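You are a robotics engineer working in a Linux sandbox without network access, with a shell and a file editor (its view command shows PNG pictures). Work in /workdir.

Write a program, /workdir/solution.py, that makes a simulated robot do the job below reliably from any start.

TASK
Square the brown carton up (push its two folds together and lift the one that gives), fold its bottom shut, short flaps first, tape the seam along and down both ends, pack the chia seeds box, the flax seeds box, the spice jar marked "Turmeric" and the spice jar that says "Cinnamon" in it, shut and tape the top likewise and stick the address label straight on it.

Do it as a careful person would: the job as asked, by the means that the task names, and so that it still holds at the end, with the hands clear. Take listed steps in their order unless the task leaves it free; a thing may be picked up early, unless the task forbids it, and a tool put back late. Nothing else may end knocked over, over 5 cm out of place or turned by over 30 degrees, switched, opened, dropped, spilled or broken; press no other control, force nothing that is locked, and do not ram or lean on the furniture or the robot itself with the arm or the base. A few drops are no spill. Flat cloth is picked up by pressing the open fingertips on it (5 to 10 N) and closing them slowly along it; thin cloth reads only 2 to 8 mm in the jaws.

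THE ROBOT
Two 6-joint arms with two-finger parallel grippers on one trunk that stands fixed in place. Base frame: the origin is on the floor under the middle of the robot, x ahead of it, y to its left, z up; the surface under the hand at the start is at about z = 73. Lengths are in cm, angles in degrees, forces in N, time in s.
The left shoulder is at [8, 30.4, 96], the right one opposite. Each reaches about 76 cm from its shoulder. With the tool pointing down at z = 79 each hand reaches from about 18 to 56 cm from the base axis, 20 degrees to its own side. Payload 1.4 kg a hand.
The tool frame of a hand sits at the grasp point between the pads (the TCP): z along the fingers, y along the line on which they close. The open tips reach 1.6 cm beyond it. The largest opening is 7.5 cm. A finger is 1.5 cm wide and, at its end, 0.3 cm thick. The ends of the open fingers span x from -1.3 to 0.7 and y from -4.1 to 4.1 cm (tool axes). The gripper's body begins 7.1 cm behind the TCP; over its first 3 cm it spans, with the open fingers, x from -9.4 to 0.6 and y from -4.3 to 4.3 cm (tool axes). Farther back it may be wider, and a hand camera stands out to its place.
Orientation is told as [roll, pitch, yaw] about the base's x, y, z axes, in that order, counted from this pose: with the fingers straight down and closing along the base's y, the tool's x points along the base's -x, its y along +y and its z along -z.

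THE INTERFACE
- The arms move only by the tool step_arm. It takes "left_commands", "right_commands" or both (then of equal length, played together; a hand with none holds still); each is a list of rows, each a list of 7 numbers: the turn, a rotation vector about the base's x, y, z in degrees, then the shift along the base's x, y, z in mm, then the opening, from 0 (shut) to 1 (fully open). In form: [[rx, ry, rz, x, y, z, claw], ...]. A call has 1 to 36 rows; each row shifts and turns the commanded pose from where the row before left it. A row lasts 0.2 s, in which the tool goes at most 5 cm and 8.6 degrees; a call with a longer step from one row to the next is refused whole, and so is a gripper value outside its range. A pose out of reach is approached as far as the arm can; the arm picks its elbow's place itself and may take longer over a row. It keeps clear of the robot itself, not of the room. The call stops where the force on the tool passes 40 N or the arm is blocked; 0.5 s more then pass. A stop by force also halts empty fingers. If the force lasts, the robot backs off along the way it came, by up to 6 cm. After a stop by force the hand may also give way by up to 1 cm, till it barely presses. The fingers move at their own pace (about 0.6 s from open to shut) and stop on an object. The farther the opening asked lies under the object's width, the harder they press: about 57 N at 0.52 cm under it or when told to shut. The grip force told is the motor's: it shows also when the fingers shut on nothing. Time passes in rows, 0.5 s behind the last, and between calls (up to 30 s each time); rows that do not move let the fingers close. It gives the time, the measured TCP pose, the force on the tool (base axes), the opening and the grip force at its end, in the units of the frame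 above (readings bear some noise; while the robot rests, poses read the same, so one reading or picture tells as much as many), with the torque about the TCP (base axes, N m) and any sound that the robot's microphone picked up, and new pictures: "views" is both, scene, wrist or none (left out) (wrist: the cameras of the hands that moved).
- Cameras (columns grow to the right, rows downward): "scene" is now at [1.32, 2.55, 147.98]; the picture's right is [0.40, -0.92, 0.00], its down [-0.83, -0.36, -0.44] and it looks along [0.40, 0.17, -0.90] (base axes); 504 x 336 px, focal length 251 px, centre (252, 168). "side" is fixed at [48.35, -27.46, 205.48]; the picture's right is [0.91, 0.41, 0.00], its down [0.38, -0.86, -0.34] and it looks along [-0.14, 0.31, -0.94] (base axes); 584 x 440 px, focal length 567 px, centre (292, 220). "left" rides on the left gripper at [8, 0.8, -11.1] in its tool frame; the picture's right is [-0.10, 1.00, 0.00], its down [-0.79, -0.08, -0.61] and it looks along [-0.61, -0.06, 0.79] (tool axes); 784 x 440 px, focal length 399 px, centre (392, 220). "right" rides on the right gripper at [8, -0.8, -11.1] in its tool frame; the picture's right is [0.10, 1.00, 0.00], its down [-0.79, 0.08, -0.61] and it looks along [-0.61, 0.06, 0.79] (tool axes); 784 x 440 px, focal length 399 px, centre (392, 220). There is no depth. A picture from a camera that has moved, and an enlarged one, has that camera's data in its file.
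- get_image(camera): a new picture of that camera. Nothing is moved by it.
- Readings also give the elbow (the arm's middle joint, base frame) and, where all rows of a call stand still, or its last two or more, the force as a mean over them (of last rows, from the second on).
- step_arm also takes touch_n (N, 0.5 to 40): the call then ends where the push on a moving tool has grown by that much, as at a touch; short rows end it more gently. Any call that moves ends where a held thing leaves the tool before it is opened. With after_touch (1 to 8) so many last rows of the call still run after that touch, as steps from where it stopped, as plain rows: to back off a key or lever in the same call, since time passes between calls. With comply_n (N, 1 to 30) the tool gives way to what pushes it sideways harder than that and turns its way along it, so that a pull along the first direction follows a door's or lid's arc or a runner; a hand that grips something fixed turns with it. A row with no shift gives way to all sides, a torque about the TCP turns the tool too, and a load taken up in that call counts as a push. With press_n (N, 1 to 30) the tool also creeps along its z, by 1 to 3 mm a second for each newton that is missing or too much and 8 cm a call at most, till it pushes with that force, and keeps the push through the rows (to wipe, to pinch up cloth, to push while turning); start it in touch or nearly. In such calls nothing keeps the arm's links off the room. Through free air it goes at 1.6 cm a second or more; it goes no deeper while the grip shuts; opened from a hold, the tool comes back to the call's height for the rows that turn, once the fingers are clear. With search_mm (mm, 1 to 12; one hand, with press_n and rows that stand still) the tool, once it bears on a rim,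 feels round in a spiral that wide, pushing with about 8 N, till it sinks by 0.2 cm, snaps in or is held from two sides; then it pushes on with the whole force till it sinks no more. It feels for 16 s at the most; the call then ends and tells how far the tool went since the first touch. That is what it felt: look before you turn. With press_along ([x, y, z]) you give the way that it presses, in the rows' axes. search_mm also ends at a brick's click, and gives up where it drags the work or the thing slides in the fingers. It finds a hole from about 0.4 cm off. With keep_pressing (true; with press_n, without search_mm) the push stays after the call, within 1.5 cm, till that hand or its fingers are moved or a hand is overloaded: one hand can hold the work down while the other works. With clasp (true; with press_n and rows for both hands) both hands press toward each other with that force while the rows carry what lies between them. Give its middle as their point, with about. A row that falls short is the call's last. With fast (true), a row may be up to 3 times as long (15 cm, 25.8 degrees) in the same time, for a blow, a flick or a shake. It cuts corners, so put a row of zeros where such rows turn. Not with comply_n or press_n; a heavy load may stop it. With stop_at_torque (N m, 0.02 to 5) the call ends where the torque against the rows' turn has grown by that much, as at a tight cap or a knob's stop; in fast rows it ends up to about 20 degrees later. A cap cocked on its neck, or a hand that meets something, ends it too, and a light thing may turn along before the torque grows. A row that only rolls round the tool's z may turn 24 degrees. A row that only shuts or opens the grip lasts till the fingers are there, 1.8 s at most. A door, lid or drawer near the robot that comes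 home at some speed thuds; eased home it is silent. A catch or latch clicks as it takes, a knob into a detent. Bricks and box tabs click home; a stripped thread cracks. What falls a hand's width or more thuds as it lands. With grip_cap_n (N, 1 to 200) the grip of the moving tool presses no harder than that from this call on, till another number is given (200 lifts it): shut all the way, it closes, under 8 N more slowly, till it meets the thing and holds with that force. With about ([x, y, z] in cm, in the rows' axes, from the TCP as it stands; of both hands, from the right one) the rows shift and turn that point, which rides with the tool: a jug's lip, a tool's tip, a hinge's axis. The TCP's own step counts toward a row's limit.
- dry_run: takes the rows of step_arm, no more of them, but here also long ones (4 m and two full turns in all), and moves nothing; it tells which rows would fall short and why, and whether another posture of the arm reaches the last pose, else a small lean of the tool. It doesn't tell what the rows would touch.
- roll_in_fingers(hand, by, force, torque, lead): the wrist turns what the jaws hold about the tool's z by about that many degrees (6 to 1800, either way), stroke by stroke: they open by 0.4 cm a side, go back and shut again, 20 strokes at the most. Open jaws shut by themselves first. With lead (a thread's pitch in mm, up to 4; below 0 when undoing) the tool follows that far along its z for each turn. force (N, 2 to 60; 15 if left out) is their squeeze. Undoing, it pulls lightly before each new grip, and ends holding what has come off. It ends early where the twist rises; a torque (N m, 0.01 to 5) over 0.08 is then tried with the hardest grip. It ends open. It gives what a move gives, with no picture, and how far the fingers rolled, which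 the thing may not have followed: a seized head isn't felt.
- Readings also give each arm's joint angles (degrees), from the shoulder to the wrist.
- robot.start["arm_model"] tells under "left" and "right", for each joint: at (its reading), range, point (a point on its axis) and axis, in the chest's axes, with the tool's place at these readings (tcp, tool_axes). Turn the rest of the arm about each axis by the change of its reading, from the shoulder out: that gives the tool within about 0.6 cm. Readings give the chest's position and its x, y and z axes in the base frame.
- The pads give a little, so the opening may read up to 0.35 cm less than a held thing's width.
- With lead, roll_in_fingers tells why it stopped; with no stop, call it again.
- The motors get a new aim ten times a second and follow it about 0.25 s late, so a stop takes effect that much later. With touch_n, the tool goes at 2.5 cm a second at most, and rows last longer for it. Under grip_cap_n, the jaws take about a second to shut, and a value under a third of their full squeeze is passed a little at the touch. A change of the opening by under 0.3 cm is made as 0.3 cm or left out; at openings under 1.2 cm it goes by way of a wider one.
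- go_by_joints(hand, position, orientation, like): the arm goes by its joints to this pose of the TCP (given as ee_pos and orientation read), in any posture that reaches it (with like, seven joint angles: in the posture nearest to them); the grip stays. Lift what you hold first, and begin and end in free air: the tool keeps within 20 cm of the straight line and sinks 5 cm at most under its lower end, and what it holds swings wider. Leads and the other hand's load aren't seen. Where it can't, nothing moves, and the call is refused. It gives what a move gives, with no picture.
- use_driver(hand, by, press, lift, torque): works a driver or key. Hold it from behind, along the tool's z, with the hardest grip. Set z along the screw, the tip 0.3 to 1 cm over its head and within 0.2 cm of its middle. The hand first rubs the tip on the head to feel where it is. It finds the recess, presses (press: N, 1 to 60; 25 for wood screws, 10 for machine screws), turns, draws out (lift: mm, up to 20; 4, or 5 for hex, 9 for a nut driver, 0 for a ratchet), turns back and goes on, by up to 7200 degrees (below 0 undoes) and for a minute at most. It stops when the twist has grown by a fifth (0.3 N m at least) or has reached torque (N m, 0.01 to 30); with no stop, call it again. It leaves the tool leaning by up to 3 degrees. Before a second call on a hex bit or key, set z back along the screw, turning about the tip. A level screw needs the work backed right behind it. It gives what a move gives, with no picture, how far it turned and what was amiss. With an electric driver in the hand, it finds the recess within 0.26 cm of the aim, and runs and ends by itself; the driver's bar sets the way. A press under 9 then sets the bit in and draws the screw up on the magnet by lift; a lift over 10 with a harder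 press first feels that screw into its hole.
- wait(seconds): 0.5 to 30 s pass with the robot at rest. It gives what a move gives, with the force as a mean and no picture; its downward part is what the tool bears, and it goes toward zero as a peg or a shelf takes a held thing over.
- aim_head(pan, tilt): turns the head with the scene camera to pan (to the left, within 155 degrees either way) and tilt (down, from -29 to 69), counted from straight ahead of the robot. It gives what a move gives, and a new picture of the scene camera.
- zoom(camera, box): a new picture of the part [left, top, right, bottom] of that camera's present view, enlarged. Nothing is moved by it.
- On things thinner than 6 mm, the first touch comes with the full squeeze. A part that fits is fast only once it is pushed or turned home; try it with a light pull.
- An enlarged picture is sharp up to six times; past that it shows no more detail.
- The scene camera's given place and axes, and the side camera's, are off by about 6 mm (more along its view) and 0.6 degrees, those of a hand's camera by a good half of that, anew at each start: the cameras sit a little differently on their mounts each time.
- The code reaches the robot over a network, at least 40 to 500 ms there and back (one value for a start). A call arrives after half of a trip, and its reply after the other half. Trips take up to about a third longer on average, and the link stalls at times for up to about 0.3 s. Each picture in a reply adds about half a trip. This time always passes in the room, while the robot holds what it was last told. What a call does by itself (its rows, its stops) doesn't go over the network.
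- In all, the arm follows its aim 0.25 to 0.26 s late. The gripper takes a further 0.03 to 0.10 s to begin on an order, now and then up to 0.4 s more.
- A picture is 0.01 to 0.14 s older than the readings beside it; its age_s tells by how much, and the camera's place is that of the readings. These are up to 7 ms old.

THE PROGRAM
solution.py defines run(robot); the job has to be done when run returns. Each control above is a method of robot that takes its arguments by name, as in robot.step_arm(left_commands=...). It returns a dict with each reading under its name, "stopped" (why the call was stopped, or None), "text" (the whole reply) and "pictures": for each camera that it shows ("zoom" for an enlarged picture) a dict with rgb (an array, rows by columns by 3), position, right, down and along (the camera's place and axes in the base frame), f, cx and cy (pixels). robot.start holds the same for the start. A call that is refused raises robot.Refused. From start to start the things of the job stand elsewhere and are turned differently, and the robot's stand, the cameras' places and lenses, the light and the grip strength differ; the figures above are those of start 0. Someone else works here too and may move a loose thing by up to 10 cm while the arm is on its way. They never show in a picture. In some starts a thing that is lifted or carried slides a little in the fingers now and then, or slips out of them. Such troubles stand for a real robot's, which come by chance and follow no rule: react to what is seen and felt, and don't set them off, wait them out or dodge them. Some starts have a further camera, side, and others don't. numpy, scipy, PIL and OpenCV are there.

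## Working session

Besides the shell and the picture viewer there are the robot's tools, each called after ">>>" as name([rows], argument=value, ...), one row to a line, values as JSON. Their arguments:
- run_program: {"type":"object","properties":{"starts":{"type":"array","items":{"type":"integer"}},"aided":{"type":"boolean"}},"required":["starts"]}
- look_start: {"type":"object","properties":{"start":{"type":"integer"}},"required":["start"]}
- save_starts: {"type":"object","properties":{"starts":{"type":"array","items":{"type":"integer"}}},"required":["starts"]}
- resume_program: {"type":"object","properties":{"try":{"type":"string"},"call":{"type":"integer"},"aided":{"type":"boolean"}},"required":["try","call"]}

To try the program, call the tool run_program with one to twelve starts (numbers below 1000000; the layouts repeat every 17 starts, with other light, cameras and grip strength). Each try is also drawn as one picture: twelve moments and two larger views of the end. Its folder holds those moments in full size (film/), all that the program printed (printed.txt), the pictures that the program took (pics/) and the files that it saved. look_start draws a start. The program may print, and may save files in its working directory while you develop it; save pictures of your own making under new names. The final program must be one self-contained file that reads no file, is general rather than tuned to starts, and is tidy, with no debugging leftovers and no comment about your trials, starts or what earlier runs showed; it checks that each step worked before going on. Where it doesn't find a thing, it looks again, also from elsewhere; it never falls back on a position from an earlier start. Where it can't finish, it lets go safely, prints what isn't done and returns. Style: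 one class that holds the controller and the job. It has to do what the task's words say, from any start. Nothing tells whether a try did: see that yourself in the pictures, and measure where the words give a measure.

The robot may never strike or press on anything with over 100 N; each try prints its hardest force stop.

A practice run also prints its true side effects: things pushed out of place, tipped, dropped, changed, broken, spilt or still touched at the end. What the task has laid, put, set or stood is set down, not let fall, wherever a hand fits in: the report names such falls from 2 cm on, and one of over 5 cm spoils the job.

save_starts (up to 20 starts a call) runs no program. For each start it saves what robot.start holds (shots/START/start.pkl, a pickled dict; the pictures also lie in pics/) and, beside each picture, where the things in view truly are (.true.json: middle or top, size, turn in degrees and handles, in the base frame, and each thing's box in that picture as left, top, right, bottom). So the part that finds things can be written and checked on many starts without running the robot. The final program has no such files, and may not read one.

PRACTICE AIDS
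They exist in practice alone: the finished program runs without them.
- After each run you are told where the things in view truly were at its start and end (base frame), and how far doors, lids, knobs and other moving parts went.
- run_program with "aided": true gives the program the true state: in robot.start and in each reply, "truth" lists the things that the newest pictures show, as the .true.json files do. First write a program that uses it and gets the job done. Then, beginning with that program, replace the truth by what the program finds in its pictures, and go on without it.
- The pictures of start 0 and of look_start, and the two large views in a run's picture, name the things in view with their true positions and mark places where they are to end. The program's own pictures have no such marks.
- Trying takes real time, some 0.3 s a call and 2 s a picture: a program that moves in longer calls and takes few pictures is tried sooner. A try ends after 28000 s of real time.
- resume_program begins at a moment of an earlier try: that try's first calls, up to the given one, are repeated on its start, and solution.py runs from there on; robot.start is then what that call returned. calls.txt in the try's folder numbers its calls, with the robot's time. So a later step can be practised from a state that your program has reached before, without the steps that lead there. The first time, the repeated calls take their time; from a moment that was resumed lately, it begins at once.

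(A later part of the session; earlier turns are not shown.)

```bash
cd /workdir && wc -l src/* && cat src/h_carry.py
```

```text
   272 src/a_geometry.py
   228 src/b_models.py
   246 src/b_vision.py
   311 src/c_control.py
    82 src/d_capture.py
    95 src/e_calibrate.py
   238 src/f_survey.py
   178 src/g_open.py
   168 src/h_carry.py
   117 src/i_fold.py
    94 src/j_gun.py
   154 src/j_tape.py
   135 src/k_pack.py
   121 src/l_label.py
   114 src/m_job.py
     4 src/z_run.py
  2557 total

    # ------------------------------------------------------------ moving the carton between two fingertips

    def carry_carton(self, frames, axle):
        """Tilts the carton through poses with a fingertip on each end wall; axle is their middle in the carton's frame.

        The hands turn along for most of the way; for the rest the carton swings about the fingertips.
        """
        frames = np.concatenate([frames[:1], frames[:1], frames, frames[-1:], frames[-1:]])
        gaps = np.r_[3.5, 2.2, np.full(len(frames) - 4, .25), 2.2, 3.5]
        lifts = np.r_[4, np.zeros(len(frames) - 2), 4]
        panels = moving_panels([dict(self.carton, frame=frame) for frame in frames])
        obstacles = self.obstacles(['carton']) + list(panels.values())
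        yaws = np.unwrap(yaw_of(frames), period=360)
        tilts = np.degrees(np.arccos(frames[:, 2, 2].clip(0, 1)))
        lean, swing, roll, lag, turned = grid([30, 42, 54, 66], [15, 35, 55, 75], np.arange(0, 360, 30), [0, .4], [90, 75, 60, 45])
        ways, other = {}, ()
        for hand, side in SIDE.items():
            points = axle - np.outer(side * (LENGTH / 2 + BOARD + gaps), X)
            tips = (frames[:, :3, :3] @ points[..., None])[..., 0] + frames[:, :3, 3] + np.outer(lifts, Z)
            grips = tool(np.outer(side * sin(lean), X) - np.outer(cos(lean), Z), -Y, np.zeros(3)) @ turn(Z, roll)
            headings = turn(Z, yaws - np.outer(lag, yaws - yaws[-1])) @ turn(X, swing[:, None] - np.minimum(tilts, turned[:, None]))
            cost = abs(lean - 45) / 50 + abs(swing - 45) / 150 + lag / 2 + np.interp(turned, (45, 60, 90), (.8, .2, 0))
            ways[hand] = self.choose('take hold of the carton', hand, shift(tips) @ headings @ grips[:, None],
                                     obstacles, cost, opening=0, tips=6, other=other)
            other = self.along(hand, ways[hand], 0)
        for hand, way in ways.items():
            self.travel(hand, way[0], 0, hold=0)
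        self.confirm_carton()
        pushes = {hand: [pushing(place, 6 * SIDE[hand] * frame[:3, 0]) for place, frame in zip(way[2:-2], frames[2:-2])]
                  for hand, way in ways.items()}
        self.follow({hand: way[1:3] for hand, way in ways.items()}, step=.8)
        self.follow({hand: way[:1] for hand, way in pushes.items()}, hold=2)
        self.follow(pushes, step=1, hold=2)
        self.follow({hand: way[-3:] for hand, way in ways.items()}, step=1)

    def tumble_carton(self, x, y):
        """Tips the standing carton a quarter turn away from the robot and sets it down at a place."""
        start = self.carton['frame']
        level = turn(Z, wrap(-90 - yaw_of(start))) @ start
        tilts, lifts = [0, 12, 24, 36, 48, 60, 70, 80, 90], [.8, 1, 1, 1, 1, .6, 0, -.3, -.3]
        middles = np.interp(tilts, (0, 60, 90), (min(start[0, 3], x), x - 2.5, x))
        frames = [shift(lift * Z) @ resting(self.carton, turn(Y, tilt) @ level, middle, y)
                  for tilt, lift, middle in zip(tilts, lifts, middles)]
        self.carry_carton(np.array([start, shift(.8 * Z) @ start, *frames]), -2.5 * Y)
        self.carton = tipped(dict(self.carton, frame=level), x, y)

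    # ------------------------------------------------------------ holding the carton by a flap

    def flap_grips(self, hand, wall, states, gap, aside=0., brush=0.):
        """Rows of poses that take an upper flap between the fingers, go with it through states and leave it.

        The hand comes in so far aside of the flap's first place, and may brush other flaps by so much.
        Returns the rows, their rating and where they grip.
        """
        half = (WIDTH if wall % 2 else LENGTH) / 2
        place, depth, lean, side = grid(np.linspace(2 - half, half - 2, 9), [3.7, 4.5, 5.2], np.arange(-75, 76, 7.5), [1, -1])
        along = np.outer(sin(lean), X) - np.outer(cos(lean), Z)
        middle = np.column_stack([place, np.full(len(place), -BOARD / 2), depth])
        grips = tool(along, np.cross(np.outer(side, Y), along), middle + TIP * along)
        flap = box(np.eye(4), (-half, -BOARD, -HEIGHT), (half, 0, FLAP))
        free = (box_distance(apply(grips, HAND_BALLS[:, :3]), flap) - HAND_BALLS[:, 3]).min(1) > .4
        backs = np.arange(3, 14, .5)
        drawn = apply(grips[:, None] @ shift(-backs[:, None] * Z), FINGER_BALLS[:, :2] @ np.array([X, Z]))
        back = backs[((box_distance(drawn, flap) - FINGER_BALLS[:, 2]).min(-1) < 1).sum(1).clip(0, len(backs) - 1)]
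        states = [states[0], states[0], *states, states[-1], states[-1]]
        flaps = np.array([flap_frame(state, wall, state['upper'][wall]) for state in states])
        flaps[:2] = flaps[:2] @ shift(aside * Y)
        ways = flaps @ grips[free, None]
        ways[:, [0, -1]] = ways[:, [0, -1]] @ shift(-back[free, None, None] * Z)
        panels = [panel for name, panel in moving_panels(states).items() if name != ('upper', wall)]
        openings = np.r_[gap, gap, np.full(len(states) - 4, BOARD), 2, 2]
        rating = self.rate(hand, ways, self.obstacles(['carton']), opening=openings, tips=4)
        hopeful = rating > -.2
        rating[hopeful] = np.minimum(rating[hopeful], self.rate(hand, ways[hopeful], panels, opening=openings, tips=4, other=()) + brush)
        return ways, rating, place[free], depth[free], lean[free]

    def take_flap(self, hand, way, gap):
        self.travel(hand, way[0], gap, hold=0)
        self.confirm_carton()
        self.move(hand, way[1], step=1.2)
        self.move(hand, way[2], opening=0, step=.3, hold=5, grip_cap_n=25)
        if not .08 < self.width(hand) < .7:
            self.leave_flap(hand, way[1::-1], gap)
            raise Trouble('did not get hold of the flap')

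    def leave_flap(self, hand, way, gap=2.):
        self.move(hand, way[-2], step=1, hold=0)
        self.grip(hand, gap, hold=2)
        self.move(hand, way[-1], step=1.5, hold=0)

    def carton_grips(self, hand, wall, states):
        """Ways to hold the carton by a long flap through states, their rating and cost, and the opening to come in with.

        The flap of a lying carton is bent up a little, as the wrist cannot come in level.
        """
        gap = 3.4 if lying(self.carton) else 2.6
        for bend in (10, 15, 20) if lying(self.carton) else (0,):
            bent = [dict(state, upper=state['upper'] - bend * (abs(state['frame'][2, 2]) < .1) * np.eye(4)[wall])
                    for state in states]
            ways, rating, along, depth, _ = self.flap_grips(hand, wall, bent, gap, 4.5 * sin(bend))
            if rating.max() > .3:
                break
        return ways, rating, abs(along) / 20 + depth / 5, gap

    def stand_up(self, x, y, yaw):
        """Lifts the lying carton by its uppermost near flap and stands it on its far end."""
        start = self.carton['frame']
        twist = wrap(yaw - yaw_of(start))
        share = np.linspace(0, 1, 10)[1:]
        middles = start[:2, 3] + np.outer(share**2, (x, y) - start[:2, 3])
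        frames = [shift(1.5 * Z) @ resting(self.carton, turn(Z, twist * t**2) @ turn(start[:3, 0], -90 * t) @ start, *middle)
                  for t, middle in zip(share, middles)]
        states = [dict(self.carton, frame=frame) for frame in (start, *frames, shift(-1.7 * Z) @ frames[-1])]
        ways, rating, cost, gap = self.carton_grips('left', uppermost(self.carton), states)
        way = ways[self.best('stand the carton up', rating, cost, lambda k: {'left': ways[k]})]
        self.take_flap('left', way, gap)
        self.move('left', *way[3:-2], step=1.5, hold=2)
        self.carton = dict(self.carton, frame=shift(.2 * Z) @ states[-1]['frame'])
        self.leave_flap('left', way)

    def lead_carton(self, offset, twist):
        """Leads the carton by one of its long flaps through as much of a shift and a turn as a hand can."""
        holds = []
        for share in 1, .6, .35:
            states = [moved(self.carton, t * np.r_[offset, 0], t * twist) for t in np.linspace(0, share, 6)]
            for hand, wall in itertools.product(SIDE, [uppermost(self.carton)] if lying(self.carton) else (NEAR, FAR)):
                grips = self.carton_grips(hand, wall, states)
                holds.append((min(grips[1].max(), .6) + share / 3, hand, states[-1], grips))
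            if max(hold[0] for hold in holds) > .6:
                break
        _, hand, last, (ways, rating, cost, gap) = max(holds, key=lambda hold: hold[0])
        way = ways[self.best('move the carton', rating, cost, lambda k: {hand: ways[k]})]
        self.take_flap(hand, way, gap)
        self.move(hand, *shift(.3 * Z) @ way[3:-2], step=1, hold=2)
        self.carton = last
        self.leave_flap(hand, way)

    def free_place(self, x, y, yaw):
        """The place nearest to a wished one at which the carton stands clear of the trays and the table's edge."""
        u, v = grid(np.linspace(-1, 1, 7), np.linspace(-1, 1, 7))
        rim = np.column_stack([u * (LENGTH / 2 + BOARD), v * (WIDTH / 2 + BOARD), 0 * u])
        places = np.column_stack(grid(x + np.arange(-4, 12, .5), y + np.arange(-14, 10, .5), [yaw]))
        room = np.minimum(self.floor_room(places, rim), apply(standing(*places.T), rim)[..., 0].min(1) - self.table_edge)
        return places[np.argmin(np.linalg.norm(places[:, :2] - (x, y), axis=1) + 20 * np.maximum(2.2 - room, 0))]

    def place_carton(self, x, y, yaw):
        """Brings the standing carton to a place; once it is shut, it need not be as close."""
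        shut = self.carton['upper'].min() > 78
        for attempt in range(5):
            start = self.carton['frame']
            offset, twist = (x, y) - start[:2, 3], wrap(yaw - yaw_of(start), 180)
            slack = 1.5 + .3 * attempt + .8 * shut
            if np.linalg.norm(offset) < 1.2 * slack and abs(twist) < 3.5 * slack:
                self.face_carton(yaw)
                return
            if shut:
                self.drag_carton(np.r_[start[:2, 3], yaw_of(start)] + np.linspace(0, np.r_[offset, twist], 9))
            else:
                self.lead_carton(offset, twist)
            self.check_carton(flaps=8 * (self.carton['upper'] > 10) * (not shut))
        raise Trouble('could not bring the carton to its place')

    def face_carton(self, yaw):
        """Names the standing carton's walls so that its yaw is near the given one."""
        carton = self.carton
        if abs(wrap(yaw_of(carton['frame']) - yaw)) > 90:
            self.carton = dict(moved(carton, yaw=180), upper=np.roll(carton['upper'], 2), lower=np.roll(carton['lower'], 2))
```

```bash
cd /workdir && cat src/g_open.py
```

```text
    # ------------------------------------------------------------ squaring the carton up

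    def floor_room(self, places, points):
        """How far points of something flat stay from trays and card, at each of its places (x, y, yaw)."""
        points = apply(standing(*np.moveaxis(places, -1, 0), TABLE + .5), points)
        return np.min([box_distance(points, (frame, half + 99 * Z)).min(-1)
                       for frame, half in self.solids['trays'] + self.solids['card']], 0)

    def align_carton(self):
        """Drags the lying carton to where the arms can work on it, with the flaps of its free end towards the robot."""
        flat, soft = self.carton['skew'] < 9, self.carton['lower'].min() < 80
        half = (LENGTH + WIDTH * abs(cos(self.carton['skew']))) / 2
        u, v = grid(np.linspace(-1, 1, 11), np.linspace(-1, 1, 9))
        rim = np.column_stack([u * half, v * (HEIGHT / 2 + FLAP), 0 * u])[np.maximum(abs(u), abs(v)) == 1]
        fingers = np.array([(half + 2, side * 4.2, 0) for side in (1, -1)])

        def awkwardness(places):
            x, y, yaw = places.T
            beyond = 2 * np.maximum(abs(x - 49) - 2.7, 0) + np.maximum(abs(wrap(yaw + 95)) - 10, 0) + np.maximum(abs(y + 17) - 15, 0)
            room = self.floor_room(places, np.vstack([rim, fingers]))
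            return beyond + (abs(x - 49) / 2 + abs(y + 19) / 8 + abs(wrap(yaw + 93)) / 8 + np.interp(room, (-9, .2, 1.5), (30, 1, 0))
                             + 2 * np.maximum(self.table_edge + 12.8 - x, 0)) * (1 if flat else .1)

        places = np.column_stack(grid(np.arange(44, 55, 1.), np.arange(-32, -5, .5), np.arange(-101, -84, 4.)))
        goal = places[awkwardness(places).argmin()]
        for attempt in range(6):
            frame = self.carton['frame']
            here = np.r_[apply(frame, carton_middle(self.carton))[:2], goal[2] + wrap(yaw_of(frame) - goal[2])]
            if np.diff(awkwardness(np.array([goal, here]))) < 1.6 + .5 * attempt:
                return
            share = np.linspace(0, 1, 13)[:, None]
            bends = np.column_stack(grid(np.arange(-6, 7, 1.5), np.arange(-6, 7, 1.5), [-20, 0, 20]))[:, None]
            ways = here + (goal - here) * share + bends * np.sin(np.pi * share)**.5
            room = np.minimum(self.floor_room(ways[:, 1:-1], rim), 1.5).mean(1)
            way = ways[np.argmax(room - np.linalg.norm(bends[:, 0] * (1, 1, .2), axis=1) / 40)]
            if soft and self.carton['skew'] > 50:
                self.lead_carton((goal - here)[:2], (goal - here)[2])
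            else:
                self.drag_carton(way[:max(2, np.cumprod(abs(way[:, 2] - here[2]) < 70).sum())])
            self.park()
            if flat:
                self.find_flat_carton(self.overview())
            else:
                self.check_carton(skew=8 * soft)
        raise Trouble('could not lay the carton straight')

    def drag_carton(self, places):
        """Slides the flat or shut carton's middle through places (x, y, yaw) under a fingertip of each hand."""
        top = max(corners(solid)[:, 2].max() for solid in carton_solids(self.carton)[::3])
        level, spread, force = (TABLE + 2 * BOARD, 9.5, 5) if self.carton['skew'] <= 50 else (top, 5.3, 4)
        places = np.concatenate([places[:1], places, places[-1:]])
        frames = standing(*(places - (0, 0, places[[0, -1], 2].mean())).T, level)
        roll, lean, slant = grid(np.arange(0, 360, 45), [15, 30], [0, .25, .5, .9])
        ways, other = {}, ()
        for hand, side in SIDE.items():
            tips = apply(frames, spread * side * Y)
            tips[[0, -1], 2] = top + 4
            grips = tool(np.column_stack([slant, -side * sin(lean), -cos(lean)]), X, np.zeros(3)) @ turn(Z, roll)
            ways[hand] = self.choose('drag the carton', hand, shift(tips) @ grips[:, None], self.obstacles(['carton', 'table']),
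                                     (lean - 15) / 40 + slant, opening=0, other=other)
            other = self.along(hand, ways[hand], 0)
        for hand, way in ways.items():
            self.travel(hand, way[0], 0, hold=0)
        self.confirm_carton()
        pushes = {}
        for hand, way in ways.items():
            heading = np.gradient(way[1:-1, :3, 3], axis=0)
            heading /= np.linalg.norm(heading, axis=1, keepdims=True) + .1
            pushes[hand] = [way[1], pushing(way[1], -force * Z),
                            *(pushing(frame, force * (.3 * ahead - Z)) for frame, ahead in zip(way[2:-1], heading[1:])),
                            pushing(way[-2], -force * Z), way[-2], way[-1]]
        self.follow(pushes, step=1.3)
        change = places[-1] - places[0]
        self.carton = moved(self.carton, change * (1, 1, 0), change[2])

    def fold_tip(self, carton, angle):
        """Where fingertips touch the lying carton's right wall, just under its upper fold, at a skew."""
        below = np.interp(angle, (36, 110), (.25, 1.5))
        return apply(carton['frame'], (LENGTH / 2 + .8 + WIDTH * cos(angle), WIDTH * (sin(angle) - .5) - BOARD - below, 0))

    def pin_poses(self, tips, leans):
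        """Rows of poses in which the left fingertips come down on the lying carton's lowest flap from the robot's side."""
        e, up, near = self.carton['frame'][:3, :3].T
        slant, lean = grid([-.2, -.05, .1, .25, .4], leans)
        along = np.outer(slant, e) - np.outer(sin(lean), near) - np.outer(cos(lean), up)
        return tool(along[:, None], -e, np.array(tips)), abs(slant - .25) + abs(lean - leans[0]) / 15

    def fold_poses(self, tips):
        """Rows of poses in which the open right fingers push the lying carton's fold."""
        e, up, near = self.carton['frame'][:3, :3].T
        slant = np.array([-.3, -.15, .05, .2, .35])
        return tool((np.outer(slant, e) - up)[:, None], -e, np.array(tips)), 2 * abs(slant - .05)

    def start_opening(self):
        """Holds the left fold's lower layer and pushes the right fold towards it, lifting it as it gives."""
        e, up, near = self.carton['frame'][:3, :3].T
        strip = apply(self.carton['frame'], (0, -WIDTH / 2 - BOARD, HEIGHT / 2 + FLAP))
        angles = (2, 6, 10, 15, 20, 28, 35, 42)
        tips = [self.fold_tip(self.carton, angle) for angle in angles]
        behind = tips[0] + .7 * e - .1 * up
        around = self.obstacles(['carton', 'table', 'trays'])
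        ways, cost = self.pin_poses([strip + 4 * up, strip], [18])
        above, pin = self.choose('hold the flat carton', 'left', ways, around, cost, opening=0, other=())
        ways, cost = self.fold_poses([behind + 5 * up, behind, *tips, self.fold_tip(self.carton, 20) + 2 * e])
        way = self.choose('push the fold', 'right', ways, around, cost, opening=FULL_OPENING, other=self.along('left', pin, 0))
        self.travel('right', way[0], FULL_OPENING, hold=0)
        self.travel('left', above, 0, hold=0)
        self.confirm_carton()
        pin = self.pin_strip(pin, near)
        self.move('right', way[1], step=1, hold=2)
        self.move('right', *(pushing(frame, -6 * e) for frame in way[2:-1]), step=.5, hold=8)
        self.move('right', pushing(way[-3], -3 * e), way[-1], shift(5 * up) @ way[-1], step=1)
        self.move('left', pin, shift(2 * near + 2 * up) @ pin, step=1)
        self.carton['skew'] = 18

    def pin_strip(self, edge, outwards):
        """Steps the left fingertips off the upper layer on to the narrow strip of the lower one that stands out."""
        levels = []
        for offset in np.r_[-1.2, np.arange(-.45, 1.2, .14)]:
            frame = shift(offset * outwards) @ edge
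            self.move('left', shift(1.8 * Z) @ frame, frame, step=.5)
            levels.append(self.fingertip('left')[2])
            self.note('probe', offset, (self.fingertip('left') - apply(edge, TIP * Z)) @ outwards, levels[-1] - TABLE)
            if levels[-1] < levels[0] - .25:
                self.move('left', pushing(shift(.2 * Z) @ frame, -12 * Z), hold=2)
                self.note('pinned', (self.fingertip('left') - apply(edge, TIP * Z)) @ outwards, self.fingertip('left')[2] - TABLE)
                return shift(.2 * Z) @ frame
            self.move('left', shift(1.8 * Z) @ frame, step=1, hold=0)
        raise Trouble('did not feel the edge of the flat carton')

    def overbend(self):
        """Pushes the half open carton well past square, as its creases spring back."""
        carton = self.carton
        e, up, near = carton['frame'][:3, :3].T
        goods = [solid for name in THINGS for solid in self.solids[name]]
        for slide in np.arange(np.clip(carton['frame'][1, 3] + 16, 0, 5), 9, .5):
            bent = carton_panels(dict(carton, frame=shift(slide * e) @ carton['frame'], skew=135))
            points = np.concatenate([np.linspace(*edge, 15) for edge in outline(bent.values())[0]])
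            if min(box_distance(points, solid).min() for solid in goods) > 1.2:
                break
        angles = np.linspace(carton['skew'], 134, 12)
        slides = np.interp(angles, (max(60, angles[0]), 115), (0, slide))[:, None] * e
        spot = apply(carton['frame'], (1, -WIDTH / 2, HEIGHT / 2 + FLAP - .9))
        above = spot + 3.5 * near + 2.5 * up
        around = self.obstacles(['carton', 'table', 'trays'])
        ways, cost = self.pin_poses([above, spot + up, *(spot + slides), above + slides[-1]], [40, 36, 32])
        pin = self.choose('hold the carton down', 'left', ways, around, cost, opening=0, other=())
        tips = [self.fold_tip(carton, angle) for angle in angles] + slides
        back = [self.fold_tip(carton, angle) + slides[-1] for angle in (115, 100, 85, 70)]
        ways, cost = self.fold_poses([tips[0] + 2.5 * e + 4 * up, tips[0] + 2.5 * e, *tips, *back, back[-1] + 1.5 * (e + up)])
        way = self.choose('push the fold', 'right', ways, around, cost, opening=FULL_OPENING, other=self.along('left', pin[-2], 0))
        self.travel('left', pin[0], 0, hold=0)
        self.travel('right', way[0], FULL_OPENING, hold=0)
        self.confirm_carton()
        self.follow({'left': [pin[1], pin[2], pushing(pin[2], -12 * up)], 'right': [way[1]] * 3}, step=1)
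        drag = 3.5 * np.minimum(np.linalg.norm(np.diff(slides, axis=0, prepend=0), axis=1) * 3, 1)
        pushes = [(cos(angle) * up * (angle > 90) - sin(angle) * e) * np.interp(angle, (100, 134), (3, 5.5)) for angle in angles]
        self.follow({'left': [pushing(frame, pull * e - 12 * up) for frame, pull in zip(pin[2:], drag)],
                     'right': [pushing(frame, push) for frame, push in zip(way[2:-5], pushes)]}, step=1)
        self.call('wait', seconds=12)
        self.move('right', *way[-5:], step=1.5)
        self.move('left', *pin[-2:], step=1)
        self.carton = dict(carton, frame=shift(slides[-1]) @ carton['frame'], skew=88)

    def square_up(self):
        """Opens the flat carton to a square tube that lies on its front wall."""
        for _ in range(9):
            self.align_carton()
            if self.carton['skew'] < 9:
                self.start_opening()
            else:
                self.overbend()
            self.check_carton(skew=8)
            if self.carton['skew'] > 86:
                return
        if self.carton['skew'] < 78:
            raise Trouble('could not square the carton up')
```

```bash
cd /workdir && cat src/m_job.py src/l_label.py
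```

```text
    # ------------------------------------------------------------ the job

    def set_upright(self, place):
        """Stands the lying carton up at a place."""
        for _ in range(3):
            if not lying(self.carton):
                return
            if abs(self.carton['skew'] - 90) > 12:
                self.square_up()
            self.align_carton()
            before = self.carton
            self.stand_up(*self.free_place(*place))
            self.check_carton(before, flaps=5)
        raise Trouble('the carton does not stand')

    def lay_over(self):
        """Tips the carton, whose upper end is taped shut, on to its side."""
        for _ in range(3):
            if lying(self.carton):
                return
            self.place_carton(*self.free_place(*TAPING_PLACE))
            before = self.carton
            self.tumble_carton(49.5, self.free_place(46, -16, -90)[1])
            self.check_carton(before, skew=0)
        raise Trouble('the carton does not tip over')

    def back_off(self, hand):
        """Lets go of a flap and draws the hand a little away from all that it is near."""
        frame = self.aim[hand][0]
        if not self.load[hand] and self.opening[hand] == 0 and self.width(hand) > .1:
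            self.grip(hand, min(self.width(hand) + 1.5, FULL_OPENING))
        directions = unit([Z, Z - frame[:3, 2], .2 * Z - frame[:3, 2], Z - X, Z + Y, Z - Y])
        ways = shift(directions[:, None] * np.array([1, 2.5, 4, 6])[:, None]) @ frame
        angles, margin = self.solve(hand, ways)
        room = np.minimum(self.clearance(hand, angles, self.obstacles()), 2).mean(1)
        if room.max() < 2 and margin.min(1).max() > 0:
            self.move(hand, *ways[np.argmax(room - 9 * (margin.min(1) < 0))], step=1.2)

    def put_down(self, hand):
        """Sets what a hand holds back where it was taken; the label stays in the fingers."""
        name = self.load[hand]['name']
        if name == 'tape gun':
            self.lay_gun(self.gun_rest)
        elif name != 'label':
            down = self.load[hand]['taken']
            self.travel(hand, shift(6 * Z) @ down)
            self.move(hand, down, step=.8, hold=2)
            self.load[hand] = None
            self.grip(hand, 6.2)
            self.note_thing(name, self.things[name])
            self.move(hand, shift(7 * Z) @ down)

    def free_hands(self):
        """Stops all pushing, sets down what the hands hold and parks them."""
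        self.follow({hand: [self.hand_pose(hand)] for hand in SIDE}, step=3)
        for hand in SIDE:
            if self.load[hand] and self.load[hand]['name'] != 'label' and self.width(hand) < 1:
                self.load[hand] = None
        for hand in sorted(SIDE, key=lambda hand: bool(self.load[hand])):
            self.back_off(hand)
        for hand in sorted(SIDE, key=lambda hand: bool(self.load[hand])):
            if self.load[hand]:
                self.put_down(hand)
            self.park(hand)

    def recover(self):
        """Frees the hands and looks where everything is now."""
        self.free_hands()
        if self.solids['unknown']:
            return
        picture = self.overview()
        self.take_tone_of_wood(picture)
        peeled = self.label_plan and self.label_plan['peeled']
        self.find_things([name for name in THINGS if name not in self.packed and not (name == 'label' and peeled)], picture)
        self.search(self.find_gun, picture, self.solids['trays'][1][0][:3, 3])
        may_tip = self.carton['skew'] > 75 if lying(self.carton) else self.carton['upper'].min() > 80 and not self.packed
        self.find_carton(self.carton, *[tipped(self.carton, *WORK_SPOT[:2])] * bool(may_tip))

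    def steps(self):
        def closing(end):
            return [(f'fold the short {end} flaps', self.shut_short_flaps), (f'fold the long {end} flaps', self.shut_long_flaps),
                    (f'tape the {end}', self.tape_shut)]

        return [('look the table over', self.survey), ('square the carton up', self.square_up),
                ('stand the carton bottom up', lambda: self.set_upright(FOLDING_PLACE)), *closing('bottom'),
                ('tip the carton over', self.lay_over), ('stand the carton upright', lambda: self.set_upright(PACKING_PLACE)),
                *((f'pack the {name}', lambda name=name: self.pack(name)) for name in PLACES), *closing('top'),
                ('stick the label on', self.stick_label), ('put the tape gun back', self.return_gun),
                ('take the hands away', self.park)]

    def insist(self, step):
        """Tries a step a few times. Returns None once it has worked, else what went wrong."""
        for attempt in range(5):
            self.whim = .12 * attempt
            try:
                if attempt:
                    self.recover()
                step()
                return None
            except (Trouble, self.robot.Refused) as error:
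                trouble = str(error)
                self.note('TROUBLE', trouble)
        return trouble

    def do_job(self):
        steps = self.steps()
        for index, (_, step) in enumerate(steps):
            trouble = self.insist(step)
            if trouble:
                self.insist(self.free_hands)
                print(f'Gave up: {trouble}. Not done:', ', '.join(name for name, _ in steps[index:]))
                return
        print('The carton is packed, taped and labelled.')

    # ------------------------------------------------------------ the label

    @staticmethod
    def laying_way(label, grip):
        """Poses in which a hand brings the label down to a pose, and then draws out from under it."""
        down, end = label @ grip, label[..., :3, 0] * (1, 1, 0)
        return np.stack([shift(3 * Z) @ down, down, shift(2.5 * end) @ down @ shift(-Z),
                         shift(3 * end + 3 * Z) @ down @ shift(-2 * Z)], -3)

    def label_plans(self, hand):
        """Ways in which a hand pinches the label's free end, peels it off and lays it along the seam."""
        heading, side, aside = grid(np.arange(-90, 91, 15), [1, -1], [-1.9, 0, 1.9])
        level = -np.column_stack([cos(heading), sin(heading), 0 * heading])
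        pads = np.column_stack([3.65 + 0 * aside, aside, 0 * aside])
        deep = np.minimum(.85 / (cos(heading) + 1e-9), (2.9 - aside * np.sign(heading)) / (abs(sin(heading)) + 1e-9)) < 1.75
        level, pads, side = level[deep], pads[deep], side[deep]
        grips = tool(level, side[:, None] * np.cross(Z, level), pads + .7 * level)
        label = self.place_of('label') @ shift(FEEDER_HEIGHT * Z)
        nose = -LABEL_SIZE[0] / 2 * X
        peeled = label @ shift(np.outer([0, 0, 0, 4], Z)) @ turn(Y, [0, -12, -25, -25], nose)
        along, across, tilt = grid([-3, -1.5, 0, 1.5, 3], [3.1, -3.1], [10, 15, 20, 27])
        places = carton_top(self.carton) @ standing(along, across, 90 + 90 * SIDE[hand], 0)
        laid = places @ turn(Y, -tilt, nose)
        laying = np.array([self.rate(hand, self.laying_way(laid, grip), self.obstacles(), opening=1.2, tips=2, other=())
                           for grip in grips])
        laying_cost = tilt / 60 + abs(along) / 15
        plans = []
        for grip, ahead, pad, rating in zip(grips, level, pads, laying):
            last = np.argmax(np.minimum(rating, .7) - laying_cost)
            for pitch in 0, 10, 20, 30:
                pitched = shift(pad) @ turn(np.cross(Z, ahead), pitch) @ shift(-pad) @ grip
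                take = np.concatenate([label @ shift(np.outer([-4, -2], ahead)) @ pitched, peeled @ pitched])
                taking, = self.rate(hand, take[None], self.obstacles(), opening=np.r_[2.2, 2.2, 2.2, 0, 0, 0], tips=4, other=())
                plans.append({'rating': min(taking, rating[last], .7), 'hand': hand, 'grip': grip, 'take': take, 'place': places[last],
                              'laid': laid[last], 'cost': laying_cost[last] + pitch / 60 + (1 + ahead[0]) / 5 + abs(pad[1]) / 20
                              - SIDE[hand] / 8})
        return plans

    def peel_label(self, plan):
        hand = plan['hand']
        self.park(OTHER[hand])
        self.travel(hand, plan['take'][0], 2.2, hold=2)
        take = shift(self.check_thing('label', hand)) @ plan['take']
        take = take @ self.steer(hand, take[:3])
        self.move(hand, take[2], opening=0, hold=6, grip_cap_n=200)
        self.move(hand, *take[3:], step=.5)
        self.load[hand] = label_load(plan['grip'])

    def measure_label(self, hand):
        """Corrects how the label sits in the fingers, from the head's view of it. Returns how well it fits."""
        frame = self.hand_pose(hand) @ self.load[hand]['frame']
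        picture = self.look(corners(slab(frame, (14, 11), 1)), 5)
        values, quality = fit_best([picture], lambda v: label_model(frame @ standing(*v[:3], 0), v[3]),
                                   [(0, 0, yaw, 1) for yaw in (0, -12, 12)], (.4, .4, 5, .5), keep=2, blurs=(.5, .25, .12, .06))
        self.note('label', values, quality)
        if quality < .2:
            raise Trouble('the label is not in the fingers')
        if (abs(values[:3]) > (.5, .5, 2.5)).any():
            self.load[hand] = label_load(np.linalg.inv(self.load[hand]['frame'] @ standing(*values[:3], 0)))

    def dabs(self, hand, label, spots, opening, other=None):
        """Poses in which the fingertips, side by side across a lying label, stand over spots of it and on them."""
        lean, slant, side = grid([0, 15, 30, 45], [-.4, 0, .4] if opening == 0 else [0], [1, -1])
        along = np.outer(sin(lean), X) + np.outer(slant, Y) - np.outer(cos(lean), Z)
        tips = np.array([(x, y, z) for x, y in spots for z in (2.5, 0)])
        ways = label @ shift(tips) @ tool(along, np.outer(side, X), np.zeros(3))[:, None]
        way = self.choose('press the label on', hand, ways, self.obstacles(), abs(lean - 15) / 60 + abs(slant),
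                          opening=opening, tips=4, other=other)
        return way.reshape(-1, 2, 4, 4)

    def lay_label(self, plan):
        """Sets the held label's nose on the carton, holds it down there and draws the pinching fingers out."""
        hand, presser = plan['hand'], OTHER[plan['hand']]
        self.travel(hand, self.laying_way(plan['laid'], plan['grip'])[0], hold=2)
        self.measure_label(hand)
        above, down, out, away = self.laying_way(plan['laid'], np.linalg.inv(self.load[hand]['frame']))
        (over, on), = self.dabs(presser, plan['place'], [(-3.4, 0)], 3.2, self.along(hand, down))
        correction = self.steer(hand, [above, (above + down) / 2])
        self.move(hand, down @ correction, step=.4, hold=2)
        self.load[hand] = None
        self.travel(presser, shift(2 * Z) @ over, 3.2, hold=0)
        self.move(presser, over, on, pushing(on, -8 * Z), step=1, hold=2)
        self.grip(hand, 1.2)
        self.move(hand, out @ correction, away, step=.5)
        self.move(presser, on, over)

    def press_label(self, hand, label):
        """Dabs the lying label down from its nose to its end."""
        places = np.linspace(-3.7, 3.7, 6)
        for opening in 3.8, 0:
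            way = self.dabs(hand, label, [(x, 0) for x in places], opening)
            self.travel(hand, way[0, 0], opening, hold=0)
            self.move(hand, *[waypoint for over, on in way for waypoint in (over, on, pushing(on, -7 * Z), on, over)], step=1.3)

    def find_stuck_label(self, expected):
        """Where the label lies on the carton."""
        picture = self.look(corners(slab(expected, (18, 14), 1)), 5)
        values, quality = fit_best([picture], lambda v: label_model(expected @ standing(*v, -.3)),
                                   [(0, 0, yaw) for yaw in (0, -10, 10)], (.8, .8, 5), keep=2)
        self.note('stuck', values, quality)
        if quality < .3:
            raise Trouble('the label is not on the carton')
        return expected @ standing(*values, 0)

    def stick_label(self):
        """Takes the label from its feeder and sticks it on the carton's top, along the seam."""
        if not self.label_plan or not self.label_plan['peeled']:
            self.label_plan = dict(self.best_plan('stick the label on', self.label_plans('left') + self.label_plans('right')), peeled=False)
            self.peel_label(self.label_plan)
            self.label_plan['peeled'] = True
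        hand = self.label_plan['hand']
        if self.load[hand]:
            self.lay_label(self.label_plan)
        self.park()
        self.press_label(OTHER[hand], self.find_stuck_label(self.label_plan['place']))
        self.park()
        twist = wrap(yaw_of(self.find_stuck_label(self.label_plan['place'])) - yaw_of(self.carton['frame']), 180)
        self.note('twist', twist)
        if abs(twist) > 10:
            raise Trouble('the label sits askew')
```

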